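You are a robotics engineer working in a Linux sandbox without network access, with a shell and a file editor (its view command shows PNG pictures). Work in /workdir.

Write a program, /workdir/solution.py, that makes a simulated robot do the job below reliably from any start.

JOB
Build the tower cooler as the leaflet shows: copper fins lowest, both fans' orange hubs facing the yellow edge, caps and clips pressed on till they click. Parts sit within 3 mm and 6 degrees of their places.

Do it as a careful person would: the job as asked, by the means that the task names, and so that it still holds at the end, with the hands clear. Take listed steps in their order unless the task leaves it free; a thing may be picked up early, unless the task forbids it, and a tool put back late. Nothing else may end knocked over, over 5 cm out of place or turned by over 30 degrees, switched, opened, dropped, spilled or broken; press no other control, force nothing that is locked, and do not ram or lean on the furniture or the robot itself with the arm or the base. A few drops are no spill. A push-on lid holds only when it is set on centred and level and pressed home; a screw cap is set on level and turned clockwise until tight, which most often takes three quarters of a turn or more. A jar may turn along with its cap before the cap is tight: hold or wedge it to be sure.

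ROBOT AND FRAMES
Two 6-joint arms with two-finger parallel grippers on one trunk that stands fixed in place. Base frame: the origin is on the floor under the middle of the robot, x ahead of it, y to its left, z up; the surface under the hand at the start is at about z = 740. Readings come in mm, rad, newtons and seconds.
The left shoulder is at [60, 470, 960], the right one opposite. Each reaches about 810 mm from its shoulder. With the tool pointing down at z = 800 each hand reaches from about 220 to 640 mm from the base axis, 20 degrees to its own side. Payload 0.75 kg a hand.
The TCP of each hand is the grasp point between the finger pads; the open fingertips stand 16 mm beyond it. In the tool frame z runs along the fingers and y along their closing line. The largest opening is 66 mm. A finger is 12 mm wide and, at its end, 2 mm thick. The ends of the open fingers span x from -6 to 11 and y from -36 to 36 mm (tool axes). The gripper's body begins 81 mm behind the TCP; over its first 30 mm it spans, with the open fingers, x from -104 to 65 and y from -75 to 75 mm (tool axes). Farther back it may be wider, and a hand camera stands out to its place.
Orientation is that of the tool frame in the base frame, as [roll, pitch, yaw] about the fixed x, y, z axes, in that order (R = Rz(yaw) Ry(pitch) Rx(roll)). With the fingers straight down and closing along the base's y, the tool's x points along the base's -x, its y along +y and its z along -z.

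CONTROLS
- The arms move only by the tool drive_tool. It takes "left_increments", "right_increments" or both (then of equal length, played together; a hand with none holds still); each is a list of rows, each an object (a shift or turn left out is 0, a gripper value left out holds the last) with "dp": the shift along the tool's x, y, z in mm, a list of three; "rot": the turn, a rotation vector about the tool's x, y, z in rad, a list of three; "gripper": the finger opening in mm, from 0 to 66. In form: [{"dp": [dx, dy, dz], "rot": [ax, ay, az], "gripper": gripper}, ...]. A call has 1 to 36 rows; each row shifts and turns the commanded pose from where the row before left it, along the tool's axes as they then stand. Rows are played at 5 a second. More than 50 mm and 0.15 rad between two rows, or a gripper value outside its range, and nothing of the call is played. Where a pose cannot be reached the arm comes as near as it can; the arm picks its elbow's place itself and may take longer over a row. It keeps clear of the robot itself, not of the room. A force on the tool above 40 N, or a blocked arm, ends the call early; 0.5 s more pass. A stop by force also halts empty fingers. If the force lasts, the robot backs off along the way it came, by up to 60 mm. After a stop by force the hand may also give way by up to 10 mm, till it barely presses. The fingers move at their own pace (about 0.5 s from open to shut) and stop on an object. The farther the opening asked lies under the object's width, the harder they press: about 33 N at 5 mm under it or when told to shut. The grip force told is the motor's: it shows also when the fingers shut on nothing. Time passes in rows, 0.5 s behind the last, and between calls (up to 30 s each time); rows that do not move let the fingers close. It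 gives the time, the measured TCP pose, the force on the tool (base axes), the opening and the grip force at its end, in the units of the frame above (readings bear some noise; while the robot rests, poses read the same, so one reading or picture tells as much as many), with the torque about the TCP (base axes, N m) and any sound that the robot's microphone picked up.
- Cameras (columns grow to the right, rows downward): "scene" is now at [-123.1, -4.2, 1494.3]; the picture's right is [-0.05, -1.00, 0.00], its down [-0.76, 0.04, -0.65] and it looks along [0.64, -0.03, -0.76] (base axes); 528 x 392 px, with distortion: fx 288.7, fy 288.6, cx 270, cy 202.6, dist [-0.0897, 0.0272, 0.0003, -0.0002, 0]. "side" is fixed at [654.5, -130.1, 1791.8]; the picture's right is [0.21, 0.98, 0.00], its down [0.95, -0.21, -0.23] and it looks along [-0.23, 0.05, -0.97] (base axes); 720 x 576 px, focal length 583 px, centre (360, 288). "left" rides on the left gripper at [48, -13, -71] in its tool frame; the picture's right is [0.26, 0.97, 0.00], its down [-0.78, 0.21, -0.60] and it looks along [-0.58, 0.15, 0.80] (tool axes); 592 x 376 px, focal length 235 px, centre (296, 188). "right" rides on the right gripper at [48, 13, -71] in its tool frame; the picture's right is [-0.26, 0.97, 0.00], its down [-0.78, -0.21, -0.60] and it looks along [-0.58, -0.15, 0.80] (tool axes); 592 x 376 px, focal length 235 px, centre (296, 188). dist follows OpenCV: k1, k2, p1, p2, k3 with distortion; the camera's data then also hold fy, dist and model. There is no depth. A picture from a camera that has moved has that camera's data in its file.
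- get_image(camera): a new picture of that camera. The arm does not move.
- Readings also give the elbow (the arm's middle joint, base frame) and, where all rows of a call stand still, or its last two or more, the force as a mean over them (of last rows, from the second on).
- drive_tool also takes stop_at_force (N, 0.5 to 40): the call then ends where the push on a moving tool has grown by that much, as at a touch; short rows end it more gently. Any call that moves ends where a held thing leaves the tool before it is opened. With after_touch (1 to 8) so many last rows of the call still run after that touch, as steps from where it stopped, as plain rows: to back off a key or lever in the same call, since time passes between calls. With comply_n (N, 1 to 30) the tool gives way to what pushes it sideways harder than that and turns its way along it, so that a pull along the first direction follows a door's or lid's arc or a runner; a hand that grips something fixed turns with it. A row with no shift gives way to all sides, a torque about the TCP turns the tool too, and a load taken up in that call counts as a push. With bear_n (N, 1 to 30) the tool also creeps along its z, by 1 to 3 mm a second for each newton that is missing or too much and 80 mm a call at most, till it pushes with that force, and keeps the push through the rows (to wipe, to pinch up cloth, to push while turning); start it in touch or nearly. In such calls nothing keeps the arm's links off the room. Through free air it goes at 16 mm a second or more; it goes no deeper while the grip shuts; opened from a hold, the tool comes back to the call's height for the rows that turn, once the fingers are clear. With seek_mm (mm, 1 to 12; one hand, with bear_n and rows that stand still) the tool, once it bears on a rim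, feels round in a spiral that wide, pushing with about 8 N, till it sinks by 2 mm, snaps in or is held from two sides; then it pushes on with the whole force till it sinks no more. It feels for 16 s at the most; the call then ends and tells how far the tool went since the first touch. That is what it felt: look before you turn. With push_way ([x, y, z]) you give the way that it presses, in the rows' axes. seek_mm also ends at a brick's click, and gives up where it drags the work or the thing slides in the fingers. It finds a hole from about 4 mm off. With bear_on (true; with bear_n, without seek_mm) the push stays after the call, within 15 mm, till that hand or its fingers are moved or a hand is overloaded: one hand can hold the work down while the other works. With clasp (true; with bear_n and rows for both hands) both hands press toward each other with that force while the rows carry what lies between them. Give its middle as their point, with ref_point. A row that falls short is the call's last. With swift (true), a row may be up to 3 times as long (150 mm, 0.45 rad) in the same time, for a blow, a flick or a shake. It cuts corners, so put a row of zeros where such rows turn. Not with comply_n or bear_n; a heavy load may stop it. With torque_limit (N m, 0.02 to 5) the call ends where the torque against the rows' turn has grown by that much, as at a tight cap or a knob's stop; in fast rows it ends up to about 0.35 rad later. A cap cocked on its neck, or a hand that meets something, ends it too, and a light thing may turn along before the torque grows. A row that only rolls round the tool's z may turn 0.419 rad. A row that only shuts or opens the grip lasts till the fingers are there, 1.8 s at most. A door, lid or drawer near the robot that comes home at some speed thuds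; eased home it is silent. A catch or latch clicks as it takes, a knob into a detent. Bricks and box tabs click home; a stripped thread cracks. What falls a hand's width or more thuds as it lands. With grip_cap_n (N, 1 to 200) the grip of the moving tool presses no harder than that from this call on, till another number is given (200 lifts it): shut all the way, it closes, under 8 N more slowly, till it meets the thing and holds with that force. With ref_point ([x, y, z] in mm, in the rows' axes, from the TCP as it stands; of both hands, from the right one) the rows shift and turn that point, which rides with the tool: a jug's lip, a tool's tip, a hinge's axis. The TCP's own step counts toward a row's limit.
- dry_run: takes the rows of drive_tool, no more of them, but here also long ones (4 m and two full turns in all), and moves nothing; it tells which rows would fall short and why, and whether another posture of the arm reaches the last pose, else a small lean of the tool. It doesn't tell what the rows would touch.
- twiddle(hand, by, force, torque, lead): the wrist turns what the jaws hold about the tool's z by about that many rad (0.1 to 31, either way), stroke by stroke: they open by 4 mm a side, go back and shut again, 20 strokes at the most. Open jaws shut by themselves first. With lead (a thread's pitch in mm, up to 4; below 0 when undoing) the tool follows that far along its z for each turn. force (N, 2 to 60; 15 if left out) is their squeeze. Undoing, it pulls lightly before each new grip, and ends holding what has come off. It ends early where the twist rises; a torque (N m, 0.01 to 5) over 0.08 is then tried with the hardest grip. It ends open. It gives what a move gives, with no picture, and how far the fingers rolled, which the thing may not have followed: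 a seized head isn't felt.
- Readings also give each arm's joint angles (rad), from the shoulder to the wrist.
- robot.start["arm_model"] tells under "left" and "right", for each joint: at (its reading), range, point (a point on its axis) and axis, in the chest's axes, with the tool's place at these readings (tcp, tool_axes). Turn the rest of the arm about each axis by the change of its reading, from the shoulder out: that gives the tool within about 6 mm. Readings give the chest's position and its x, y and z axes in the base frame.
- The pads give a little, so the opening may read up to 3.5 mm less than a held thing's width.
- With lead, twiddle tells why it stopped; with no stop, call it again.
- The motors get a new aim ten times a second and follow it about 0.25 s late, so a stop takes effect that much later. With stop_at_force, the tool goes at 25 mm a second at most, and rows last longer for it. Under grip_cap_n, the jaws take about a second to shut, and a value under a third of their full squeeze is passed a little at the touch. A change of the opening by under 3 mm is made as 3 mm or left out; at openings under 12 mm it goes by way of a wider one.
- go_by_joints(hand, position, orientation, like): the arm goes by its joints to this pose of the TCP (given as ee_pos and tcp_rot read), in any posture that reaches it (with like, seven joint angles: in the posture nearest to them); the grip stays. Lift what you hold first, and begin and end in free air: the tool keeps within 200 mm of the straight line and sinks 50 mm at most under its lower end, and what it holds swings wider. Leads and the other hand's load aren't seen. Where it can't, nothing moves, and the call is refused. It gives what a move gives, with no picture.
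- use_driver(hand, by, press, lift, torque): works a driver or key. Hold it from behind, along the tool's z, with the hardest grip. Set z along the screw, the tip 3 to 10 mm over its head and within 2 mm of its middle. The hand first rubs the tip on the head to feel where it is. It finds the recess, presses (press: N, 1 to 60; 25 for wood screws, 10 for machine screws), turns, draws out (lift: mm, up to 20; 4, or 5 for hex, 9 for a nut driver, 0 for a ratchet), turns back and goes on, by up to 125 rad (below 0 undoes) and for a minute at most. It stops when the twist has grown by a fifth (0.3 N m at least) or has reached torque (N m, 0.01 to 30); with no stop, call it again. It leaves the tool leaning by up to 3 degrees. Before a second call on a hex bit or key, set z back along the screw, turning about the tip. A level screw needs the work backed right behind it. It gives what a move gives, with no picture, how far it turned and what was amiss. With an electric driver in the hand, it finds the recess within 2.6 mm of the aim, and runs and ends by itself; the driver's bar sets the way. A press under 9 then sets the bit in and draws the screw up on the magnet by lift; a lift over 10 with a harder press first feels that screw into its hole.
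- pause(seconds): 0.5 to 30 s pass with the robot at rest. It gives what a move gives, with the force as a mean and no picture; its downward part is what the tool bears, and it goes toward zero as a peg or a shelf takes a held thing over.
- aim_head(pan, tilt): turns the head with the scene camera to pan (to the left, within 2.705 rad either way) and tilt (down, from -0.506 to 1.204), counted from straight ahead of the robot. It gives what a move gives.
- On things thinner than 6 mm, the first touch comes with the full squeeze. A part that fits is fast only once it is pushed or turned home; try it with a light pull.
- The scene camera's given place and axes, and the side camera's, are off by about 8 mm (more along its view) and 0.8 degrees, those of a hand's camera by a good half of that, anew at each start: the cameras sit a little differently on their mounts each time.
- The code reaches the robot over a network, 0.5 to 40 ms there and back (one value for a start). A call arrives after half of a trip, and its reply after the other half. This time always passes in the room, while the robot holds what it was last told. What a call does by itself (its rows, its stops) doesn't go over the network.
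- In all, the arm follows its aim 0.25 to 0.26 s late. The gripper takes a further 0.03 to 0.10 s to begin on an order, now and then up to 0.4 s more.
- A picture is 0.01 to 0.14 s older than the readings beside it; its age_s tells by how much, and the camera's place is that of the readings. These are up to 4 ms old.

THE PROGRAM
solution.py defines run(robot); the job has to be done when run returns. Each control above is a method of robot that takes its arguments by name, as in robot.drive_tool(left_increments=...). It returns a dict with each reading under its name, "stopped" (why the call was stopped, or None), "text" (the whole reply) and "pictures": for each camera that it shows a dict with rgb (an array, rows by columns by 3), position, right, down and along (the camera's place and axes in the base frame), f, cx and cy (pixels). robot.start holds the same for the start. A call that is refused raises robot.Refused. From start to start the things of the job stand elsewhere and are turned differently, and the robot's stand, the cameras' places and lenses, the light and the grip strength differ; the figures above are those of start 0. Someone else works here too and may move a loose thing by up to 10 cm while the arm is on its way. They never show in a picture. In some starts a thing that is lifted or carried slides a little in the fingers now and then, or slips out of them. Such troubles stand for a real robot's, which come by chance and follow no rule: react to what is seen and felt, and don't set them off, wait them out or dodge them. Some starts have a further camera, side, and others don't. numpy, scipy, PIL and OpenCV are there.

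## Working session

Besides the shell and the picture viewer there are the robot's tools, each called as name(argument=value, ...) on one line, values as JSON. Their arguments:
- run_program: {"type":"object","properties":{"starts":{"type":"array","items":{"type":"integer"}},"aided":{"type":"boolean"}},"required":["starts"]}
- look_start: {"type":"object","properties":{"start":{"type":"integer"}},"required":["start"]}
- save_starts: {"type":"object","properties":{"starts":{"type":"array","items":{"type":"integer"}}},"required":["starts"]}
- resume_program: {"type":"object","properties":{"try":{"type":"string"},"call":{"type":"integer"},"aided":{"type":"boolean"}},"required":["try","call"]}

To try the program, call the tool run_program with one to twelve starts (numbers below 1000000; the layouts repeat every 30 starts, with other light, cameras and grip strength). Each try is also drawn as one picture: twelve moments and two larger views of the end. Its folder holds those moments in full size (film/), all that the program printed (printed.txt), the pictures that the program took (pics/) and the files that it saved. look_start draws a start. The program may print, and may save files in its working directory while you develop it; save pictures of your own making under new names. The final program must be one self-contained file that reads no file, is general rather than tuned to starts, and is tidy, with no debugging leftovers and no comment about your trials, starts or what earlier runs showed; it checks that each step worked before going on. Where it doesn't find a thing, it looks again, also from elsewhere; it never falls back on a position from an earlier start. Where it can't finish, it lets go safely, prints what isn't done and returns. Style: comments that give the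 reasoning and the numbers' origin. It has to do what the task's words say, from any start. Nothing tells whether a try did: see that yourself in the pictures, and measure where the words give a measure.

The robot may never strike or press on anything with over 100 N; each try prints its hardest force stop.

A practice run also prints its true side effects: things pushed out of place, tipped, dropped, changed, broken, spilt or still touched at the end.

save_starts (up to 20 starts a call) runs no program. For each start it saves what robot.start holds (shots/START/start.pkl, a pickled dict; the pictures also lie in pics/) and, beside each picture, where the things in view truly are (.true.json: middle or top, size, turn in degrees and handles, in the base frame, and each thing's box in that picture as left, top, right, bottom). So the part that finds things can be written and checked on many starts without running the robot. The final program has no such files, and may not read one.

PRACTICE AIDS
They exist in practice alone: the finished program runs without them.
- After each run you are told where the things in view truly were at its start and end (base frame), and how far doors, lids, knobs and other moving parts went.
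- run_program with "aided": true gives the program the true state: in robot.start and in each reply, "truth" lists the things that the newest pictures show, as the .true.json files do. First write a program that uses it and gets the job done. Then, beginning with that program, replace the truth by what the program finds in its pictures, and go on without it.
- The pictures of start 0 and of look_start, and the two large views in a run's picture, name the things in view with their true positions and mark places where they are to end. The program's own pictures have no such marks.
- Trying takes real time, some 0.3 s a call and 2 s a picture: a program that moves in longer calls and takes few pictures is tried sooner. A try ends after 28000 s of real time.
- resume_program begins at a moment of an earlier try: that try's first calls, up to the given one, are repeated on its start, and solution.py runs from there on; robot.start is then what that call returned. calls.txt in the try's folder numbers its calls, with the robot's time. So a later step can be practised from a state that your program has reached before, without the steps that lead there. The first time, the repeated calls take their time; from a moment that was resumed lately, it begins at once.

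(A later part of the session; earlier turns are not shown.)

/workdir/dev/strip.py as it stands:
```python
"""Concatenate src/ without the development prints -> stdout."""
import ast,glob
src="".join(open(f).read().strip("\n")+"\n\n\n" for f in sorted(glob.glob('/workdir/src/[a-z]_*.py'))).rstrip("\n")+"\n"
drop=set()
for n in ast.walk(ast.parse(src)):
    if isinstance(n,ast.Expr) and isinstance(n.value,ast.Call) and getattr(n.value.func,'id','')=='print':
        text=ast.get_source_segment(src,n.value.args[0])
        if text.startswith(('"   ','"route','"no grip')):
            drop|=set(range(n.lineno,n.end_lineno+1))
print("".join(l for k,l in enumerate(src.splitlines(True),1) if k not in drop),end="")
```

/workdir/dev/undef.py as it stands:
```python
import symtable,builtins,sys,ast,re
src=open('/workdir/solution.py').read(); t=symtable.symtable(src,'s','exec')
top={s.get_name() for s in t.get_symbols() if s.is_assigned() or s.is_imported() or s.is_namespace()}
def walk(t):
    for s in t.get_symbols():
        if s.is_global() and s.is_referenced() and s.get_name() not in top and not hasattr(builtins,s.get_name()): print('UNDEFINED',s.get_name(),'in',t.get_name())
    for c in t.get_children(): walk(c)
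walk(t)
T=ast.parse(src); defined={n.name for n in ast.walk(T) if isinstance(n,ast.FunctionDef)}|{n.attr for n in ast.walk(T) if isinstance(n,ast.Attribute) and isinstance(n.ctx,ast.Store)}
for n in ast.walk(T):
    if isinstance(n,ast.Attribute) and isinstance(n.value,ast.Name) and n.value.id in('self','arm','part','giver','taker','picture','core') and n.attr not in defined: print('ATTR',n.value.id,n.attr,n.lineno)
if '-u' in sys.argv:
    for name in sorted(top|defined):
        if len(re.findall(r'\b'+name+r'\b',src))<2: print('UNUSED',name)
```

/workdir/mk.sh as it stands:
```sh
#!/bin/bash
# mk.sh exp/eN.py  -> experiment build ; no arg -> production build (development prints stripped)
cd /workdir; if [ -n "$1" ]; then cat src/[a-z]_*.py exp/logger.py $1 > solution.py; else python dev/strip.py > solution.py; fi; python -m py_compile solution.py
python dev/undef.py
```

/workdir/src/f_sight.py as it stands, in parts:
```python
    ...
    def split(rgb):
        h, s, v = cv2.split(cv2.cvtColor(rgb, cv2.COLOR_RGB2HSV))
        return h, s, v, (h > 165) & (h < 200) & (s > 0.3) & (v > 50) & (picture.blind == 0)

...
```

run_program(starts=[120,123,125,128,131,134,137,140,143,147])

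```text
start 120: the program ran to its end; ended at 1020 s after 699 calls; force stops 0; side effects: none; picture: runs/057_start120/film.png
truly, at the start (base frame, mm): cooler core middle [403.0, -76.0, 796.0], turned -84.0 degrees; fan cradle middle [518.0, -254.0, 751.0], turned -66.0 degrees; copper fin pack middle [432.0, 110.0, 759.0], turned -79.0 degrees; copper fin pack middle [485.0, 231.0, 759.0], turned -79.0 degrees; aluminium fin pack middle [338.0, 202.0, 759.0], turned -79.0 degrees; aluminium fin pack middle [506.0, 125.0, 759.0], turned -79.0 degrees; aluminium fin pack middle [359.0, 96.0, 759.0], turned -79.0 degrees; aluminium fin pack middle [411.0, 216.0, 759.0], turned -79.0 degrees; top cover middle [566.0, -87.0, 744.0], turned 158.0 degrees; cooler fan middle [311.0, -354.0, 780.0], turned -81.0 degrees; cooler fan middle [697.0, -383.0, 780.0], turned -149.0 degrees; pipe cap middle [460.0, -477.0, 754.0], turned -30.0 degrees; pipe cap middle [699.0, -233.0, 746.0], turned 47.0 degrees; pipe cap middle [387.0, -494.0, 746.0], turned -125.0 degrees; pipe cap middle [360.0, -434.0, 746.0], turned -169.0 degrees; fan clip middle [461.0, -392.0, 754.0], turned 172.0 degrees
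truly, at the end (base frame, mm): cooler core middle [373.0, -31.0, 796.0], turned -80.0 degrees; fan cradle middle [373.0, -31.0, 779.0], turned 100.0 degrees; copper fin pack middle [373.0, -31.0, 788.0], turned -80.0 degrees; copper fin pack middle [373.0, -31.0, 797.0], turned -80.0 degrees; aluminium fin pack middle [373.0, -31.0, 822.0], turned -80.0 degrees; aluminium fin pack middle [373.0, -31.0, 814.0], turned -80.0 degrees; aluminium fin pack middle [373.0, -31.0, 805.0], turned -80.0 degrees; aluminium fin pack middle [373.0, -31.0, 830.0], turned -80.0 degrees; top cover middle [373.0, -30.0, 839.0], turned -80.0 degrees; cooler fan middle [338.0, -37.0, 817.0], turned -80.0 degrees; cooler fan middle [407.0, -26.0, 817.0], turned -80.0 degrees; pipe cap middle [359.0, -16.0, 850.0], turned 31.0 degrees; pipe cap middle [388.0, -45.0, 850.0], turned 89.0 degrees; pipe cap middle [364.0, -49.0, 850.0], turned -69.0 degrees; pipe cap middle [382.0, -12.0, 850.0], turned -129.0 degrees; fan clip middle [379.0, -64.0, 856.0], turned 100.0 degrees
Once more, as the fingers met something beside the clip.
Once more, as the right arm cannot reach a pose.
The cooler is built.

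start 123: the program ran to its end; ended at 1123 s after 745 calls; force stops 0; side effects: none; picture: runs/057_start123/film.png
truly, at the start (base frame, mm): cooler core middle [586.0, 35.0, 796.0], turned 95.0 degrees; fan cradle middle [440.0, -36.0, 751.0], turned 67.0 degrees; copper fin pack middle [464.0, 210.0, 759.0], turned -81.0 degrees; copper fin pack middle [522.0, 328.0, 759.0], turned -81.0 degrees; aluminium fin pack middle [374.0, 305.0, 759.0], turned -81.0 degrees; aluminium fin pack middle [538.0, 221.0, 759.0], turned -81.0 degrees; aluminium fin pack middle [390.0, 198.0, 759.0], turned -81.0 degrees; aluminium fin pack middle [448.0, 316.0, 759.0], turned -81.0 degrees; top cover middle [577.0, -125.0, 744.0], turned -114.0 degrees; cooler fan middle [347.0, -157.0, 780.0], turned -87.0 degrees; cooler fan middle [570.0, -364.0, 780.0], turned -15.0 degrees; pipe cap middle [514.0, -148.0, 746.0], turned -174.0 degrees; pipe cap middle [640.0, -230.0, 746.0], turned 138.0 degrees; pipe cap middle [564.0, -120.0, 754.0], turned 49.0 degrees; pipe cap middle [643.0, -275.0, 746.0], turned 112.0 degrees; fan clip middle [559.0, -263.0, 746.0], turned -12.0 degrees
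truly, at the end (base frame, mm): cooler core middle [343.0, -18.0, 796.0], turned 166.0 degrees; fan cradle middle [343.0, -18.0, 779.0], turned -14.0 degrees; copper fin pack middle [343.0, -18.0, 788.0], turned -14.0 degrees; copper fin pack middle [343.0, -18.0, 797.0], turned -14.0 degrees; aluminium fin pack middle [343.0, -18.0, 814.0], turned -14.0 degrees; aluminium fin pack middle [343.0, -18.0, 822.0], turned -15.0 degrees; aluminium fin pack middle [343.0, -18.0, 805.0], turned -14.0 degrees; aluminium fin pack middle [343.0, -18.0, 830.0], turned -14.0 degrees; top cover middle [343.0, -18.0, 839.0], turned 166.0 degrees; cooler fan middle [352.0, 15.0, 817.0], turned 166.0 degrees; cooler fan middle [335.0, -52.0, 817.0], turned 165.0 degrees; pipe cap middle [330.0, -2.0, 850.0], turned -143.0 degrees; pipe cap middle [324.0, -25.0, 850.0], turned 166.0 degrees; pipe cap middle [363.0, -10.0, 850.0], turned 80.0 degrees; pipe cap middle [357.0, -34.0, 850.0], turned 158.0 degrees; fan clip middle [376.0, -26.0, 856.0], turned 166.0 degrees
Once more, as the cradle is not where it was.
The cooler is built.

start 125: the program ran to its end; ended at 950 s after 623 calls; force stops 0; side effects: none; picture: runs/057_start125/film.png
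truly, at the start (base frame, mm): cooler core middle [383.0, 85.0, 796.0], turned -90.0 degrees; fan cradle middle [318.0, -66.0, 751.0], turned -96.0 degrees; copper fin pack middle [508.0, 258.0, 759.0], turned -84.0 degrees; copper fin pack middle [572.0, 373.0, 759.0], turned -84.0 degrees; aluminium fin pack middle [422.0, 358.0, 759.0], turned -84.0 degrees; aluminium fin pack middle [582.0, 266.0, 759.0], turned -84.0 degrees; aluminium fin pack middle [433.0, 250.0, 759.0], turned -84.0 degrees; aluminium fin pack middle [497.0, 365.0, 759.0], turned -84.0 degrees; top cover middle [272.0, -222.0, 744.0], turned -114.0 degrees; cooler fan middle [522.0, -267.0, 780.0], turned -87.0 degrees; cooler fan middle [536.0, -180.0, 780.0], turned 165.0 degrees; pipe cap middle [603.0, -40.0, 746.0], turned -95.0 degrees; pipe cap middle [438.0, -17.0, 746.0], turned -9.0 degrees; pipe cap middle [561.0, 52.0, 746.0], turned 78.0 degrees; pipe cap middle [437.0, -49.0, 746.0], turned -7.0 degrees; fan clip middle [298.0, -185.0, 752.0], turned 68.0 degrees
truly, at the end (base frame, mm): cooler core middle [340.0, 9.0, 796.0], turned -89.0 degrees; fan cradle middle [340.0, 9.0, 779.0], turned -89.0 degrees; copper fin pack middle [340.0, 9.0, 788.0], turned -89.0 degrees; copper fin pack middle [340.0, 9.0, 797.0], turned -89.0 degrees; aluminium fin pack middle [340.0, 9.0, 822.0], turned -89.0 degrees; aluminium fin pack middle [340.0, 9.0, 814.0], turned -89.0 degrees; aluminium fin pack middle [340.0, 9.0, 805.0], turned -89.0 degrees; aluminium fin pack middle [340.0, 9.0, 830.0], turned -89.0 degrees; top cover middle [340.0, 9.0, 839.0], turned -89.0 degrees; cooler fan middle [375.0, 9.0, 817.0], turned -89.0 degrees; cooler fan middle [305.0, 8.0, 817.0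], turned -89.0 degrees; pipe cap middle [352.0, -7.0, 850.0], turned -46.0 degrees; pipe cap middle [328.0, -8.0, 850.0], turned 6.0 degrees; pipe cap middle [351.0, 27.0, 850.0], turned 64.0 degrees; pipe cap middle [327.0, 26.0, 850.0], turned 9.0 degrees; fan clip middle [339.0, 43.0, 856.0], turned -88.0 degrees
Once more, as the core is not where it was.
The cooler is built.

start 128: the program ran to its end; ended at 1129 s after 737 calls; force stops 0; side effects: none; picture: runs/057_start128/film.png
truly, at the start (base frame, mm): cooler core middle [499.0, -94.0, 796.0], turned -165.0 degrees; fan cradle middle [408.0, -228.0, 751.0], turned -94.0 degrees; copper fin pack middle [448.0, 112.0, 759.0], turned -68.0 degrees; copper fin pack middle [478.0, 240.0, 759.0], turned -68.0 degrees; aluminium fin pack middle [339.0, 184.0, 759.0], turned -68.0 degrees; aluminium fin pack middle [518.0, 140.0, 759.0], turned -68.0 degrees; aluminium fin pack middle [379.0, 84.0, 759.0], turned -68.0 degrees; aluminium fin pack middle [408.0, 212.0, 759.0], turned -68.0 degrees; top cover middle [261.0, -344.0, 744.0], turned -7.0 degrees; cooler fan middle [522.0, -231.0, 780.0], turned 152.0 degrees; cooler fan middle [531.0, -347.0, 780.0], turned -67.0 degrees; pipe cap middle [453.0, -480.0, 746.0], turned -171.0 degrees; pipe cap middle [645.0, -362.0, 746.0], turned 119.0 degrees; pipe cap middle [360.0, -74.0, 746.0], turned -41.0 degrees; pipe cap middle [570.0, -415.0, 746.0], turned 88.0 degrees; fan clip middle [381.0, -302.0, 750.0], turned 90.0 degrees
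truly, at the end (base frame, mm): cooler core middle [308.0, -37.0, 796.0], turned -167.0 degrees; fan cradle middle [308.0, -36.0, 779.0], turned -167.0 degrees; copper fin pack middle [308.0, -36.0, 788.0], turned 13.0 degrees; copper fin pack middle [309.0, -36.0, 797.0], turned 13.0 degrees; aluminium fin pack middle [308.0, -37.0, 814.0], turned 13.0 degrees; aluminium fin pack middle [309.0, -36.0, 830.0], turned 13.0 degrees; aluminium fin pack middle [308.0, -36.0, 805.0], turned 13.0 degrees; aluminium fin pack middle [308.0, -37.0, 822.0], turned 13.0 degrees; top cover middle [308.0, -37.0, 839.0], turned 13.0 degrees; cooler fan middle [300.0, -2.0, 817.0], turned -167.0 degrees; cooler fan middle [316.0, -71.0, 817.0], turned -167.0 degrees; pipe cap middle [289.0, -29.0, 850.0], turned -109.0 degrees; pipe cap middle [294.0, -52.0, 850.0], turned 164.0 degrees; pipe cap middle [322.0, -21.0, 850.0], turned -14.0 degrees; pipe cap middle [328.0, -45.0, 850.0], turned 166.0 degrees; fan clip middle [275.0, -44.0, 856.0], turned -167.0 degrees
Once more, as the core is not where it was.
The cooler is built.

start 131: the program ran to its end; ended at 1129 s after 787 calls; force stops 0; side effects: none; picture: runs/057_start131/film.png
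truly, at the start (base frame, mm): cooler core middle [449.0, 31.0, 796.0], turned -95.0 degrees; fan cradle middle [457.0, -115.0, 751.0], turned -111.0 degrees; copper fin pack middle [421.0, 203.0, 759.0], turned -109.0 degrees; copper fin pack middle [527.0, 280.0, 759.0], turned -109.0 degrees; aluminium fin pack middle [385.0, 329.0, 759.0], turned -109.0 degrees; aluminium fin pack middle [492.0, 178.0, 759.0], turned -109.0 degrees; aluminium fin pack middle [350.0, 227.0, 759.0], turned -109.0 degrees; aluminium fin pack middle [456.0, 305.0, 759.0], turned -109.0 degrees; top cover middle [597.0, -113.0, 744.0], turned -105.0 degrees; cooler fan middle [687.0, -329.0, 780.0], turned -150.0 degrees; cooler fan middle [629.0, 36.0, 780.0], turned -68.0 degrees; pipe cap middle [578.0, -5.0, 746.0], turned -7.0 degrees; pipe cap middle [601.0, -109.0, 754.0], turned -85.0 degrees; pipe cap middle [374.0, -227.0, 746.0], turned 174.0 degrees; pipe cap middle [296.0, -101.0, 746.0], turned -150.0 degrees; fan clip middle [382.0, -374.0, 746.0], turned 88.0 degrees
truly, at the end (base frame, mm): cooler core middle [337.0, 11.0, 796.0], turned -92.0 degrees; fan cradle middle [338.0, 11.0, 779.0], turned -92.0 degrees; copper fin pack middle [337.0, 11.0, 788.0], turned -92.0 degrees; copper fin pack middle [337.0, 11.0, 797.0], turned -92.0 degrees; aluminium fin pack middle [337.0, 11.0, 822.0], turned -92.0 degrees; aluminium fin pack middle [337.0, 11.0, 814.0], turned -92.0 degrees; aluminium fin pack middle [337.0, 11.0, 805.0], turned -92.0 degrees; aluminium fin pack middle [337.0, 11.0, 830.0], turned -92.0 degrees; top cover middle [337.0, 12.0, 839.0], turned -92.0 degrees; cooler fan middle [302.0, 13.0, 817.0], turned -92.0 degrees; cooler fan middle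 [373.0, 9.0, 817.0], turned -92.0 degrees; pipe cap middle [349.0, -6.0, 850.0], turned -82.0 degrees; pipe cap middle [326.0, 29.0, 850.0], turned -53.0 degrees; pipe cap middle [325.0, -5.0, 850.0], turned -154.0 degrees; pipe cap middle [350.0, 28.0, 850.0], turned -150.0 degrees; fan clip middle [336.0, -23.0, 856.0], turned -92.0 degrees
Once more, as the left arm stopped in row 10 (left hand): the held thing left the tool.
Once more, as the fingers met something beside the fan.
The cooler is built.

start 134: the program ran to its end; ended at 1105 s after 736 calls; force stops 0; side effects: none; picture: runs/057_start134/film.png
truly, at the start (base frame, mm): cooler core middle [479.0, -60.0, 796.0], turned -89.0 degrees; fan cradle middle [370.0, -244.0, 751.0], turned 29.0 degrees; copper fin pack middle [402.0, 97.0, 759.0], turned -101.0 degrees; copper fin pack middle [497.0, 188.0, 759.0], turned -101.0 degrees; aluminium fin pack middle [350.0, 218.0, 759.0], turned -101.0 degrees; aluminium fin pack middle [475.0, 83.0, 759.0], turned -101.0 degrees; aluminium fin pack middle [328.0, 112.0, 759.0], turned -101.0 degrees; aluminium fin pack middle [423.0, 203.0, 759.0], turned -101.0 degrees; top cover middle [313.0, -35.0, 744.0], turned 124.0 degrees; cooler fan middle [587.0, -104.0, 780.0], turned -104.0 degrees; cooler fan middle [522.0, -262.0, 780.0], turned -16.0 degrees; pipe cap middle [672.0, -418.0, 746.0], turned 54.0 degrees; pipe cap middle [545.0, -212.0, 746.0], turned -113.0 degrees; pipe cap middle [652.0, -472.0, 746.0], turned -84.0 degrees; pipe cap middle [587.0, -366.0, 746.0], turned 35.0 degrees; fan clip middle [365.0, -394.0, 752.0], turned 169.0 degrees
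truly, at the end (base frame, mm): cooler core middle [372.0, -40.0, 796.0], turned -91.0 degrees; fan cradle middle [372.0, -39.0, 779.0], turned 90.0 degrees; copper fin pack middle [372.0, -40.0, 788.0], turned -90.0 degrees; copper fin pack middle [372.0, -40.0, 797.0], turned -90.0 degrees; aluminium fin pack middle [372.0, -40.0, 830.0], turned -90.0 degrees; aluminium fin pack middle [372.0, -40.0, 814.0], turned -90.0 degrees; aluminium fin pack middle [372.0, -40.0, 805.0], turned -91.0 degrees; aluminium fin pack middle [372.0, -40.0, 822.0], turned -91.0 degrees; top cover middle [371.0, -39.0, 839.0], turned 90.0 degrees; cooler fan middle [407.0, -39.0, 817.0], turned -90.0 degrees; cooler fan middle [337.0, -39.0, 817.0], turned -90.0 degrees; pipe cap middle [384.0, -57.0, 850.0], turned 113.0 degrees; pipe cap middle [360.0, -56.0, 850.0], turned -108.0 degrees; pipe cap middle [384.0, -23.0, 850.0], turned -21.0 degrees; pipe cap middle [360.0, -22.0, 850.0], turned 80.0 degrees; fan clip middle [372.0, -6.0, 856.0], turned 89.0 degrees
Once more, as the clip is not where it was.
Once more, as the clip is not where it was.
The cooler is built.

start 137: the program ran to its end; ended at 1108 s after 748 calls; force stops 0; side effects: none; picture: runs/057_start137/film.png
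truly, at the start (base frame, mm): cooler core middle [500.0, 65.0, 796.0], turned -90.0 degrees; fan cradle middle [448.0, -84.0, 751.0], turned -92.0 degrees; copper fin pack middle [543.0, 245.0, 759.0], turned -97.0 degrees; copper fin pack middle [630.0, 343.0, 759.0], turned -97.0 degrees; aluminium fin pack middle [481.0, 361.0, 759.0], turned -97.0 degrees; aluminium fin pack middle [617.0, 236.0, 759.0], turned -97.0 degrees; aluminium fin pack middle [468.0, 254.0, 759.0], turned -97.0 degrees; aluminium fin pack middle [556.0, 352.0, 759.0], turned -97.0 degrees; top cover middle [614.0, 71.0, 744.0], turned 171.0 degrees; cooler fan middle [447.0, -345.0, 780.0], turned -31.0 degrees; cooler fan middle [370.0, 30.0, 780.0], turned -103.0 degrees; pipe cap middle [555.0, -298.0, 746.0], turned 167.0 degrees; pipe cap middle [599.0, -116.0, 746.0], turned -50.0 degrees; pipe cap middle [399.0, 127.0, 746.0], turned 179.0 degrees; pipe cap middle [617.0, -295.0, 746.0], turned -27.0 degrees; fan clip middle [338.0, -283.0, 749.0], turned 153.0 degrees
truly, at the end (base frame, mm): cooler core middle [326.0, 3.0, 796.0], turned -80.0 degrees; fan cradle middle [327.0, 4.0, 779.0], turned -80.0 degrees; copper fin pack middle [327.0, 3.0, 788.0], turned -80.0 degrees; copper fin pack middle [327.0, 3.0, 797.0], turned -80.0 degrees; aluminium fin pack middle [327.0, 3.0, 814.0], turned -80.0 degrees; aluminium fin pack middle [327.0, 3.0, 830.0], turned -80.0 degrees; aluminium fin pack middle [327.0, 4.0, 805.0], turned -80.0 degrees; aluminium fin pack middle [326.0, 3.0, 822.0], turned -80.0 degrees; top cover middle [327.0, 3.0, 839.0], turned 100.0 degrees; cooler fan middle [361.0, 10.0, 817.0], turned -80.0 degrees; cooler fan middle [292.0, -3.0,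 817.0], turned -79.0 degrees; pipe cap middle [318.0, -16.0, 850.0], turned -147.0 degrees; pipe cap middle [341.0, -11.0, 850.0], turned -19.0 degrees; pipe cap middle [312.0, 18.0, 850.0], turned 166.0 degrees; pipe cap middle [335.0, 22.0, 850.0], turned 23.0 degrees; fan clip middle [320.0, 37.0, 856.0], turned 101.0 degrees
Once more, as the right arm stopped in row 5 (right hand): the held thing left the tool.
The cooler is built.

start 140: the program ran to its end; ended at 1217 s after 805 calls; force stops 0; side effects: none; picture: runs/057_start140/film.png
truly, at the start (base frame, mm): cooler core middle [518.0, -21.0, 796.0], turned 170.0 degrees; fan cradle middle [532.0, -192.0, 751.0], turned 93.0 degrees; copper fin pack middle [420.0, 160.0, 759.0], turned -111.0 degrees; copper fin pack middle [529.0, 234.0, 759.0], turned -111.0 degrees; aluminium fin pack middle [389.0, 288.0, 759.0], turned -111.0 degrees; aluminium fin pack middle [490.0, 133.0, 759.0], turned -111.0 degrees; aluminium fin pack middle [350.0, 187.0, 759.0], turned -111.0 degrees; aluminium fin pack middle [459.0, 261.0, 759.0], turned -111.0 degrees; top cover middle [361.0, -113.0, 744.0], turned 162.0 degrees; cooler fan middle [585.0, -313.0, 780.0], turned -18.0 degrees; cooler fan middle [581.0, -442.0, 780.0], turned -12.0 degrees; pipe cap middle [465.0, -110.0, 746.0], turned -8.0 degrees; pipe cap middle [676.0, -269.0, 746.0], turned -106.0 degrees; pipe cap middle [344.0, -404.0, 746.0], turned 33.0 degrees; pipe cap middle [464.0, -430.0, 746.0], turned -139.0 degrees; fan clip middle [309.0, -328.0, 746.0], turned -155.0 degrees
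truly, at the end (base frame, mm): cooler core middle [361.0, -9.0, 796.0], turned 165.0 degrees; fan cradle middle [361.0, -9.0, 779.0], turned -15.0 degrees; copper fin pack middle [360.0, -9.0, 788.0], turned -15.0 degrees; copper fin pack middle [360.0, -9.0, 797.0], turned -15.0 degrees; aluminium fin pack middle [361.0, -9.0, 822.0], turned -15.0 degrees; aluminium fin pack middle [361.0, -9.0, 814.0], turned -15.0 degrees; aluminium fin pack middle [360.0, -9.0, 805.0], turned -15.0 degrees; aluminium fin pack middle [361.0, -9.0, 830.0], turned -15.0 degrees; top cover middle [360.0, -9.0, 839.0], turned -15.0 degrees; cooler fan middle [370.0, 25.0, 817.0], turned 165.0 degrees; cooler fan middle [351.0, -43.0, 817.0], turned 165.0 degrees; pipe cap middle [374.0, -25.0, 850.0], turned -28.0 degrees; pipe cap middle [341.0, -16.0, 850.0], turned -150.0 degrees; pipe cap middle [380.0, -1.0, 850.0], turned 74.0 degrees; pipe cap middle [347.0, 7.0, 850.0], turned -83.0 degrees; fan clip middle [393.0, -17.0, 856.0], turned 165.0 degrees
Once more, as the left arm stopped in row 5 (left hand): the held thing left the tool.
Once more, as the left arm stopped in row 7 (left hand): the held thing left the tool.
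Once more, as the right arm stopped in row 6 (right hand): the held thing left the tool.
The cooler is built.

start 143: the program ran to its end; ended at 1311 s after 843 calls; force stops 0; side effects: none; picture: runs/057_start143/film.png
truly, at the start (base frame, mm): cooler core middle [560.0, -25.0, 796.0], turned -1.0 degrees; fan cradle middle [481.0, -173.0, 751.0], turned -17.0 degrees; copper fin pack middle [428.0, 157.0, 759.0], turned -91.0 degrees; copper fin pack middle [504.0, 264.0, 759.0], turned -91.0 degrees; aluminium fin pack middle [354.0, 266.0, 759.0], turned -91.0 degrees; aluminium fin pack middle [503.0, 156.0, 759.0], turned -91.0 degrees; aluminium fin pack middle [353.0, 158.0, 759.0], turned -91.0 degrees; aluminium fin pack middle [429.0, 265.0, 759.0], turned -91.0 degrees; top cover middle [274.0, -138.0, 744.0], turned 54.0 degrees; cooler fan middle [275.0, -287.0, 780.0], turned -116.0 degrees; cooler fan middle [638.0, -430.0, 780.0], turned 133.0 degrees; pipe cap middle [286.0, -421.0, 746.0], turned 154.0 degrees; pipe cap middle [561.0, -271.0, 746.0], turned -43.0 degrees; pipe cap middle [684.0, -337.0, 746.0], turned 0.0 degrees; pipe cap middle [517.0, -404.0, 746.0], turned 32.0 degrees; fan clip middle [393.0, -24.0, 746.0], turned 80.0 degrees
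truly, at the end (base frame, mm): cooler core middle [340.0, -3.0, 796.0], turned -8.0 degrees; fan cradle middle [340.0, -3.0, 779.0], turned -9.0 degrees; copper fin pack middle [339.0, -3.0, 788.0], turned -8.0 degrees; copper fin pack middle [340.0, -3.0, 797.0], turned -8.0 degrees; aluminium fin pack middle [340.0, -3.0, 822.0], turned -8.0 degrees; aluminium fin pack middle [340.0, -3.0, 814.0], turned -8.0 degrees; aluminium fin pack middle [340.0, -3.0, 805.0], turned -8.0 degrees; aluminium fin pack middle [339.0, -3.0, 830.0], turned -8.0 degrees; top cover middle [340.0, -3.0, 839.0], turned -9.0 degrees; cooler fan middle [334.0, -38.0, 817.0], turned -8.0 degrees; cooler fan middle [344.0, 31.0, 817.0], turned -9.0 degrees; pipe cap middle [321.0, -12.0, 850.0], turned -157.0 degrees; pipe cap middle [355.0, -17.0, 850.0], turned -13.0 degrees; pipe cap middle [358.0, 7.0, 850.0], turned 33.0 degrees; pipe cap middle [325.0, 12.0, 850.0], turned 94.0 degrees; fan clip middle [306.0, 2.0, 856.0], turned 171.0 degrees
Once more, as the core is not where it was.
The cooler is built.

start 147: the program ran to its end; ended at 945 s after 612 calls; force stops 1, the hardest at 40 N; side effects: none; picture: runs/057_start147/film.png
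truly, at the start (base frame, mm): cooler core middle [546.0, 22.0, 796.0], turned -179.0 degrees; fan cradle middle [453.0, -144.0, 751.0], turned -92.0 degrees; copper fin pack middle [393.0, 164.0, 759.0], turned -97.0 degrees; copper fin pack middle [481.0, 261.0, 759.0], turned -97.0 degrees; aluminium fin pack middle [332.0, 281.0, 759.0], turned -97.0 degrees; aluminium fin pack middle [467.0, 154.0, 759.0], turned -97.0 degrees; aluminium fin pack middle [318.0, 174.0, 759.0], turned -97.0 degrees; aluminium fin pack middle [407.0, 271.0, 759.0], turned -97.0 degrees; top cover middle [389.0, -5.0, 744.0], turned -129.0 degrees; cooler fan middle [578.0, -168.0, 780.0], turned -45.0 degrees; cooler fan middle [587.0, -362.0, 780.0], turned -31.0 degrees; pipe cap middle [375.0, -332.0, 746.0], turned -95.0 degrees; pipe cap middle [651.0, -217.0, 746.0], turned 131.0 degrees; pipe cap middle [598.0, -280.0, 746.0], turned -111.0 degrees; fan clip middle [429.0, -278.0, 754.0], turned 87.0 degrees; fan clip middle [343.0, -103.0, 746.0], turned -167.0 degrees
truly, at the end (base frame, mm): cooler core middle [357.0, -7.0, 796.0], turned 179.0 degrees; fan cradle middle [357.0, -7.0, 779.0], turned 179.0 degrees; copper fin pack middle [357.0, -7.0, 788.0], turned -2.0 degrees; copper fin pack middle [357.0, -7.0, 797.0], turned -1.0 degrees; aluminium fin pack middle [357.0, -6.0, 822.0], turned -1.0 degrees; aluminium fin pack middle [357.0, -7.0, 814.0], turned -1.0 degrees; aluminium fin pack middle [356.0, -6.0, 805.0], turned -1.0 degrees; aluminium fin pack middle [357.0, -6.0, 830.0], turned -2.0 degrees; top cover middle [356.0, -7.0, 839.0], turned 179.0 degrees; cooler fan middle [578.0, -168.0, 780.0], turned -45.0 degrees; cooler fan middle [587.0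, -362.0, 780.0], turned -31.0 degrees; pipe cap middle [375.0, -332.0, 746.0], turned -95.0 degrees; pipe cap middle [340.0, 6.0, 850.0], turned 118.0 degrees; pipe cap middle [374.0, 5.0, 850.0], turned -85.0 degrees; fan clip middle [430.0, -277.0, 754.0], turned 87.0 degrees; fan clip middle [388.0, -360.0, 746.0], turned -100.0 degrees
Once more, as the left arm stopped in row 7 (left hand): the force on the tool passed its limit at 40 N (the readings are from after the stop).
Once more, as the left arm stopped in row 6 (left hand): the held thing left the tool.
Once more, as the left arm stopped in row 7 (left hand): the held thing left the tool.
Once more, as the right arm stopped in row 6 (right hand): the held thing left the tool.
Once more, as the right arm stopped in row 8 (right hand): the held thing left the tool.
Once more, as the cap lies otherwise than it seemed.
Stopped, as the cap lies where it cannot be taken.
Not put on: cap, cap, fan, fan, clip, clip.
```

View /workdir/runs/057_start147/film.png

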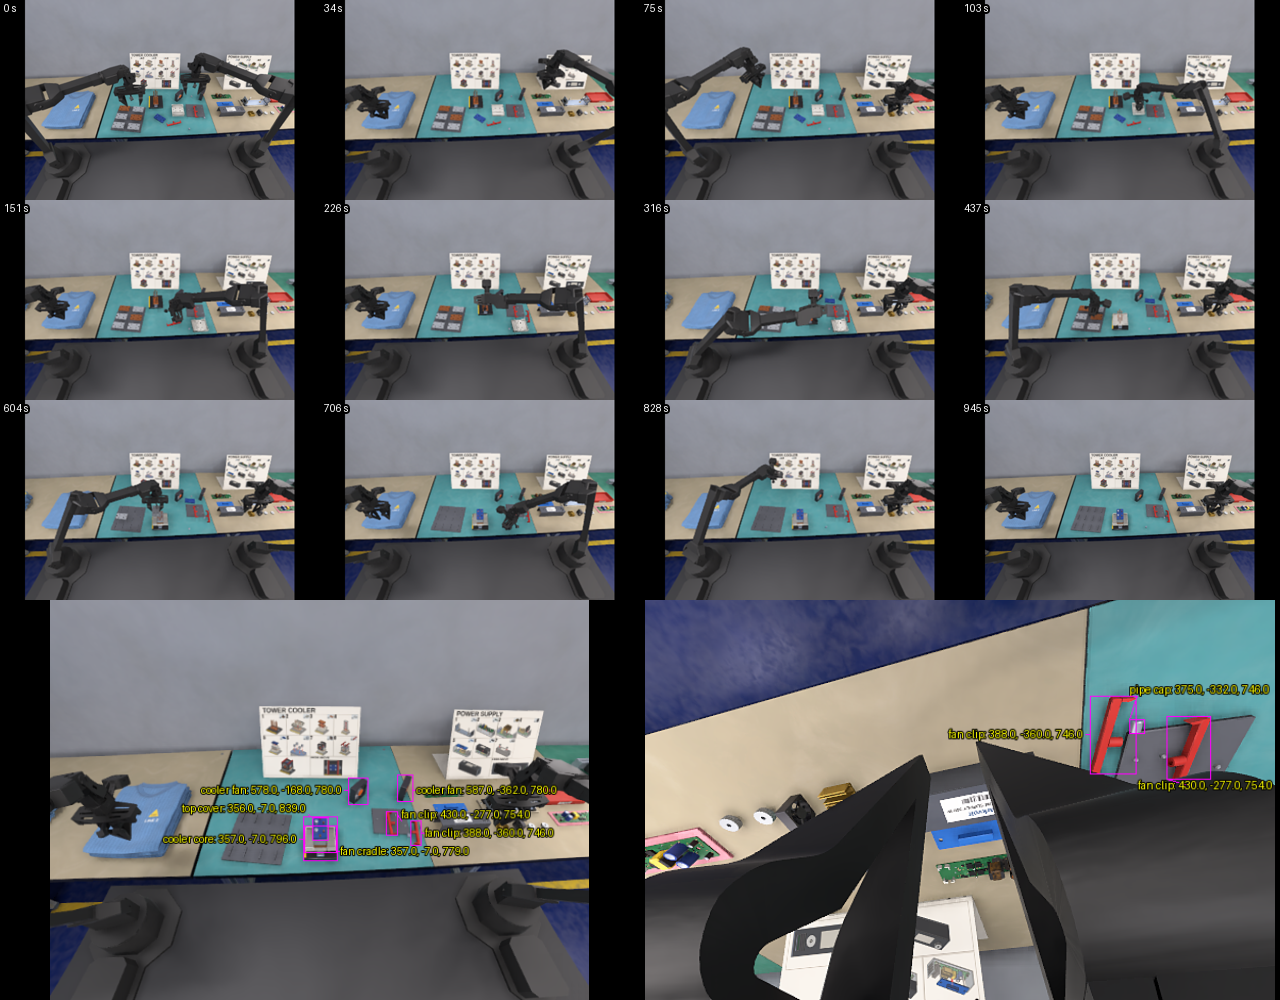

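```bash
cd /workdir; ls runs/057_start147 runs/057_start147/film; ls runs/057_start147/pics | wc -l; ls runs/057_start147/pics | tail -30; grep -n -i -E "left the tool|limit|thud" runs/057_start147/calls.txt | cut -c1-260; tail -5 runs/057_start147/calls.txt | cut -c1-400; cat dev/show.py | head -30
```

```text
runs/057_start147:
calls.txt
film
film.png
pics
printed.txt
solution.py

runs/057_start147/film:
00_0s.png
01_34s.png
02_75s.png
03_103s.png
04_151s.png
05_226s.png
06_316s.png
07_437s.png
08_604s.png
09_706s.png
10_828s.png
11_945s.png
346
597_right.json
597_right.png
603_right.json
603_right.png
607_right.json
607_right.png
609_right.json
609_right.png
611_right.json
611_right.png
613_right.json
613_right.png
615_right.json
615_right.png
621_right.json
621_right.png
624_right.json
624_right.png
635_right.json
635_right.png
637_right.json
637_right.png
640_right.json
640_right.png
642_right.json
642_right.png
648_right.json
648_right.png
650_right.json
650_right.png
608 929.1 s drive_tool
609 930.0 s drive_tool
610 931.6 s drive_tool
611 940.9 s drive_tool
612 945.2 s drive_tool
import sys; sys.path.insert(0,'/workdir/dev')
from off import *
run,st=int(sys.argv[1]),int(sys.argv[2]); ns=[int(a) for a in sys.argv[3:]]
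L=pickle.load(open('/workdir/runs/%03d_start%d/log.pkl'%(run,st),'rb'))
ims=[]
for n in ns:
    e=next(e for e in L if e['n']>=n and e['name']=='get_image')
    d=list(e['out']['pictures'].values())[0]; im=cv2.imdecode(np.frombuffer(d['rgb'],np.uint8),1)[:,:,::-1].copy()
    cv2.putText(im,str(e['n']),(5,20),0,0.6,(0,255,255),2); ims.append(im)
ims+=[ims[0]*0]*(len(ims)%2)
cv2.imwrite('/workdir/v/a.png',np.vstack([np.hstack(ims[i:i+2]) for i in range(0,len(ims),2)]))
```

```bash
cd /workdir; cat > dev/pics.py <<'EOF'
import sys,glob,cv2,numpy as np
run,st=int(sys.argv[1]),int(sys.argv[2]); fs=sorted(glob.glob('/workdir/runs/%03d_start%d/pics/*.png'%(run,st)),key=lambda f:int(f.split('/')[-1].split('_')[0]))
ims=[]
for n in map(int,sys.argv[3:]):
    f=next(f for f in fs if int(f.split('/')[-1].split('_')[0])>=n) if n>=0 else fs[n]
    im=cv2.resize(cv2.imread(f),(592,376)); cv2.putText(im,f.split('/')[-1],(5,20),0,0.6,(0,255,255),2); ims.append(im)
ims+=[ims[0]*0]*(len(ims)%2)
cv2.imwrite('/workdir/v/a.png',np.vstack([np.hstack(ims[i:i+2]) for i in range(0,len(ims),2)]))
EOF
python dev/pics.py 57 147 -6 -5 -4 -3 -2 -1; ls runs/057_start147/pics/*.png | tail -32 | xargs -n1 basename | tr '\n' ' '
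```

```text
557_right.png 559_right.png 561_right.png 563_right.png 567_left.png 569_left.png 571_left.png 573_left.png 576_right.png 578_right.png 580_right.png 582_right.png 585_left.png 587_left.png 589_left.png 592_left.png 595_right.png 597_right.png 603_right.png 607_right.png 609_right.png 611_right.png 613_right.png 615_right.png 621_right.png 624_right.png 635_right.png 637_right.png 640_right.png 642_right.png 648_right.png 650_right.png 
```

View /workdir/v/a.png

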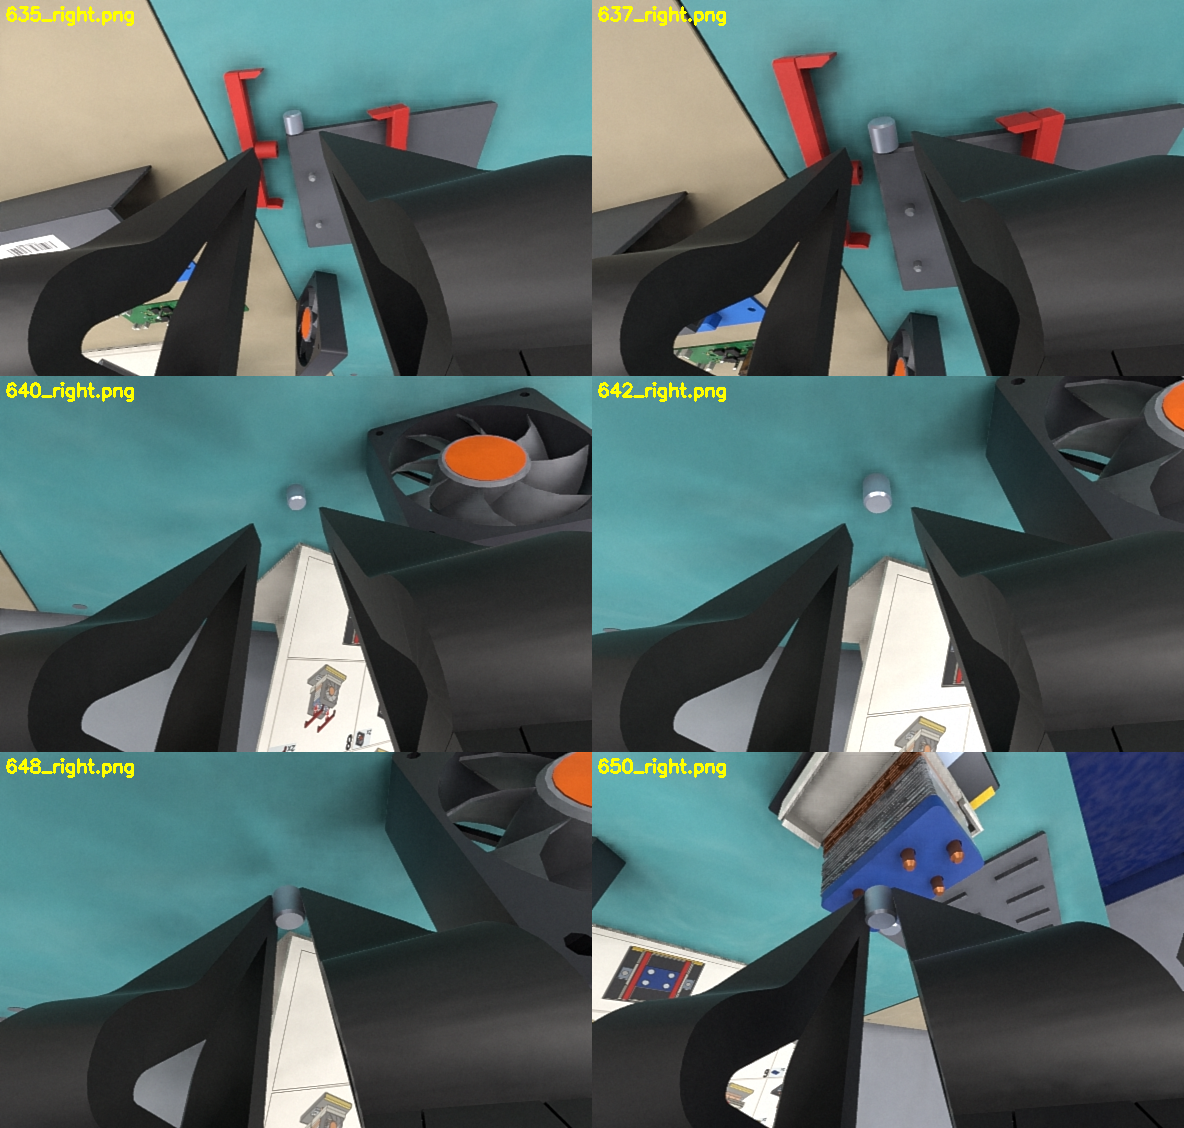

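```bash
cd /workdir; cat exp/full.py exp/logger.py | head -80; ./mk.sh exp/full.py
```

```text
def run(robot):
    r = Logged(robot); job(r, Builder(r))

# ---------------- dev logger
import pickle, time, traceback
np.set_printoptions(precision=2, suppress=True, linewidth=200)
import builtins
_dbg = open('debug.txt', 'w'); _R = []
def print(*a):
    builtins.print('%4d' % (_R[0].n if _R else 0), *a, file=_dbg, flush=True)
    if not str(a[0]).startswith(('  ', 'route')): builtins.print(_R[0].n if _R else 0, str(' '.join(map(str, a)))[-400:] if 'Traceback' in str(a[0]) else ' '.join(map(str, a))[:90])
class Logged:
    def __init__(s, r): s.r = r; s.start = r.start; s.Refused = r.Refused; s.log = []; s.truth = r.start.get('truth'); s.n = 0; _R.append(s)
    def __getattr__(s, name):
        f = getattr(s.r, name)
        def call(**kw):
            out = f(**kw); s.n += 1
            e = dict(name=name, kw=kw, out={k: v for k, v in out.items() if k != 'pictures'}, n=s.n)
            if out.get('truth'): s.truth = out['truth']
            for l in out['text'].split('\n'):
                if l.startswith('heard'): print('   ' + l)
            e['out']['pictures'] = {c: {**p, 'rgb': cv2.imencode('.png', np.asarray(p['rgb']))[1].tobytes()} for c, p in (out.get('pictures') or {}).items() if name == 'get_image'}
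            s.log.append(e); return out
        return call
    def save(s): pickle.dump(s.log, open('log.pkl', 'wb'))
NAME={'cooler core':'core','fan cradle':'cradle','copper fin pack':'copper','aluminium fin pack':'aluminium','top cover':'cover','cooler fan':'fan','pipe cap':'cap','fan clip':'clip'}
def save_state(b, n):
    pickle.dump(dict(arms=[{k: getattr(a, k) for k in ('side','shoulder','errors','q','aim','grip','opening','told_mount','mount')} for a in b.arms], sited=b.sited,
                     parts=[(p.kind, p.pose) for p in b.standing()], extra=[(p.rest, p.flat) for p in b.standing()], lost=[(p.kind, p.pose) for p in b.lost], mat=b.mat, built=b.built), open('state_%d.pkl' % n, 'wb'))
def load_state(r, run, start, n):
    import glob
    d = pickle.load(open(glob.glob('/workdir/runs/%03d_start%d/state_%d.pkl' % (run, start, n))[0], 'rb'))
    real = Arm.__init__
    def fake(s, robot, side):
        s.grip = 0; s.__dict__.update(next(a for a in d['arms'] if a['side'] == side)); s.robot = robot; s.load = s.taken = s.grasp = s.held = s.hold = s.picture = None; s.clicked = False
    Arm.__init__ = fake; b = Builder(r); Arm.__init__ = real
    parts = [Stay(k, T) for k, T in d['parts']]; b.core = next(p for p in parts if p.kind == 'core'); b.loose = [p for p in parts if p.kind != 'core']; b.mat = d['mat']
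    for p, (h, f) in zip(parts, d.get('extra', ())): p.rest, p.flat = (h if np.ndim(h) else level(p.pose, h) if f else p.pose), f
    b.sited = d.get('sited', True); b.lost = [Stay(k, T) for k, T in d.get('lost', ())]
    for k, T in d['built']: b.add_to_tower(k, T)
    if r is not None: r.n = n
    return b
def tru(r, kind): return [(t['centre'], t['yaw'], t['tilt'], t['foot_top_z']) for t in r.truth if NAME.get(t['name']) == kind]
def job(r, b, upto=16, survey=True):
    t = time.process_time()
    try:
        if survey: b.survey(); print('  survey', len(b.loose), [p.kind for p in b.lost])
        for k, (kind, seat) in list(enumerate(STEPS))[len(b.built):upto]:
            print('  STEP', k, kind); save_state(b, r.n); b.do_step(k, kind, seat)
    except Failure as e: print('FAIL', e)
    except Exception: print(traceback.format_exc())
    save_state(b, r.n)
    try:
        b.withdraw(); b.unload(); a = b.nearest_arm(b.core.pose[:3, 3])
        for yaw in (0.9, -0.9): b.view(a, b.core.pose[:3, 3] + 70 * UP, 230, yaw)
        b.stand_back(); r.get_image(camera='scene')
    except Exception: print(traceback.format_exc())
    print('built %d cpu %.0f' % (len(b.built), time.process_time() - t)); r.save()
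def resync(b, run, start, n0, n1):
    """bring the arms' aims from the state at call n0 to call n1, by replaying the rows"""
    import glob
    L = pickle.load(open(glob.glob('/workdir/runs/%03d_start%d/log.pkl' % (run, start))[0], 'rb'))
    for arm in b.arms:
        T = arm.chain(arm.aim)[-1]
        for e in L:
            if n0 < e['n'] <= n1 and e['name'] == 'drive_tool':
                for row in e['kw'].get(arm.side + '_increments', ()):
                    T = T @ step(np.r_[row['dp'], row['rot']]); arm.grip = row.get('gripper', arm.grip)
                last = e['out']
        arm.aim = arm.inverse(T); arm.read(last)
```

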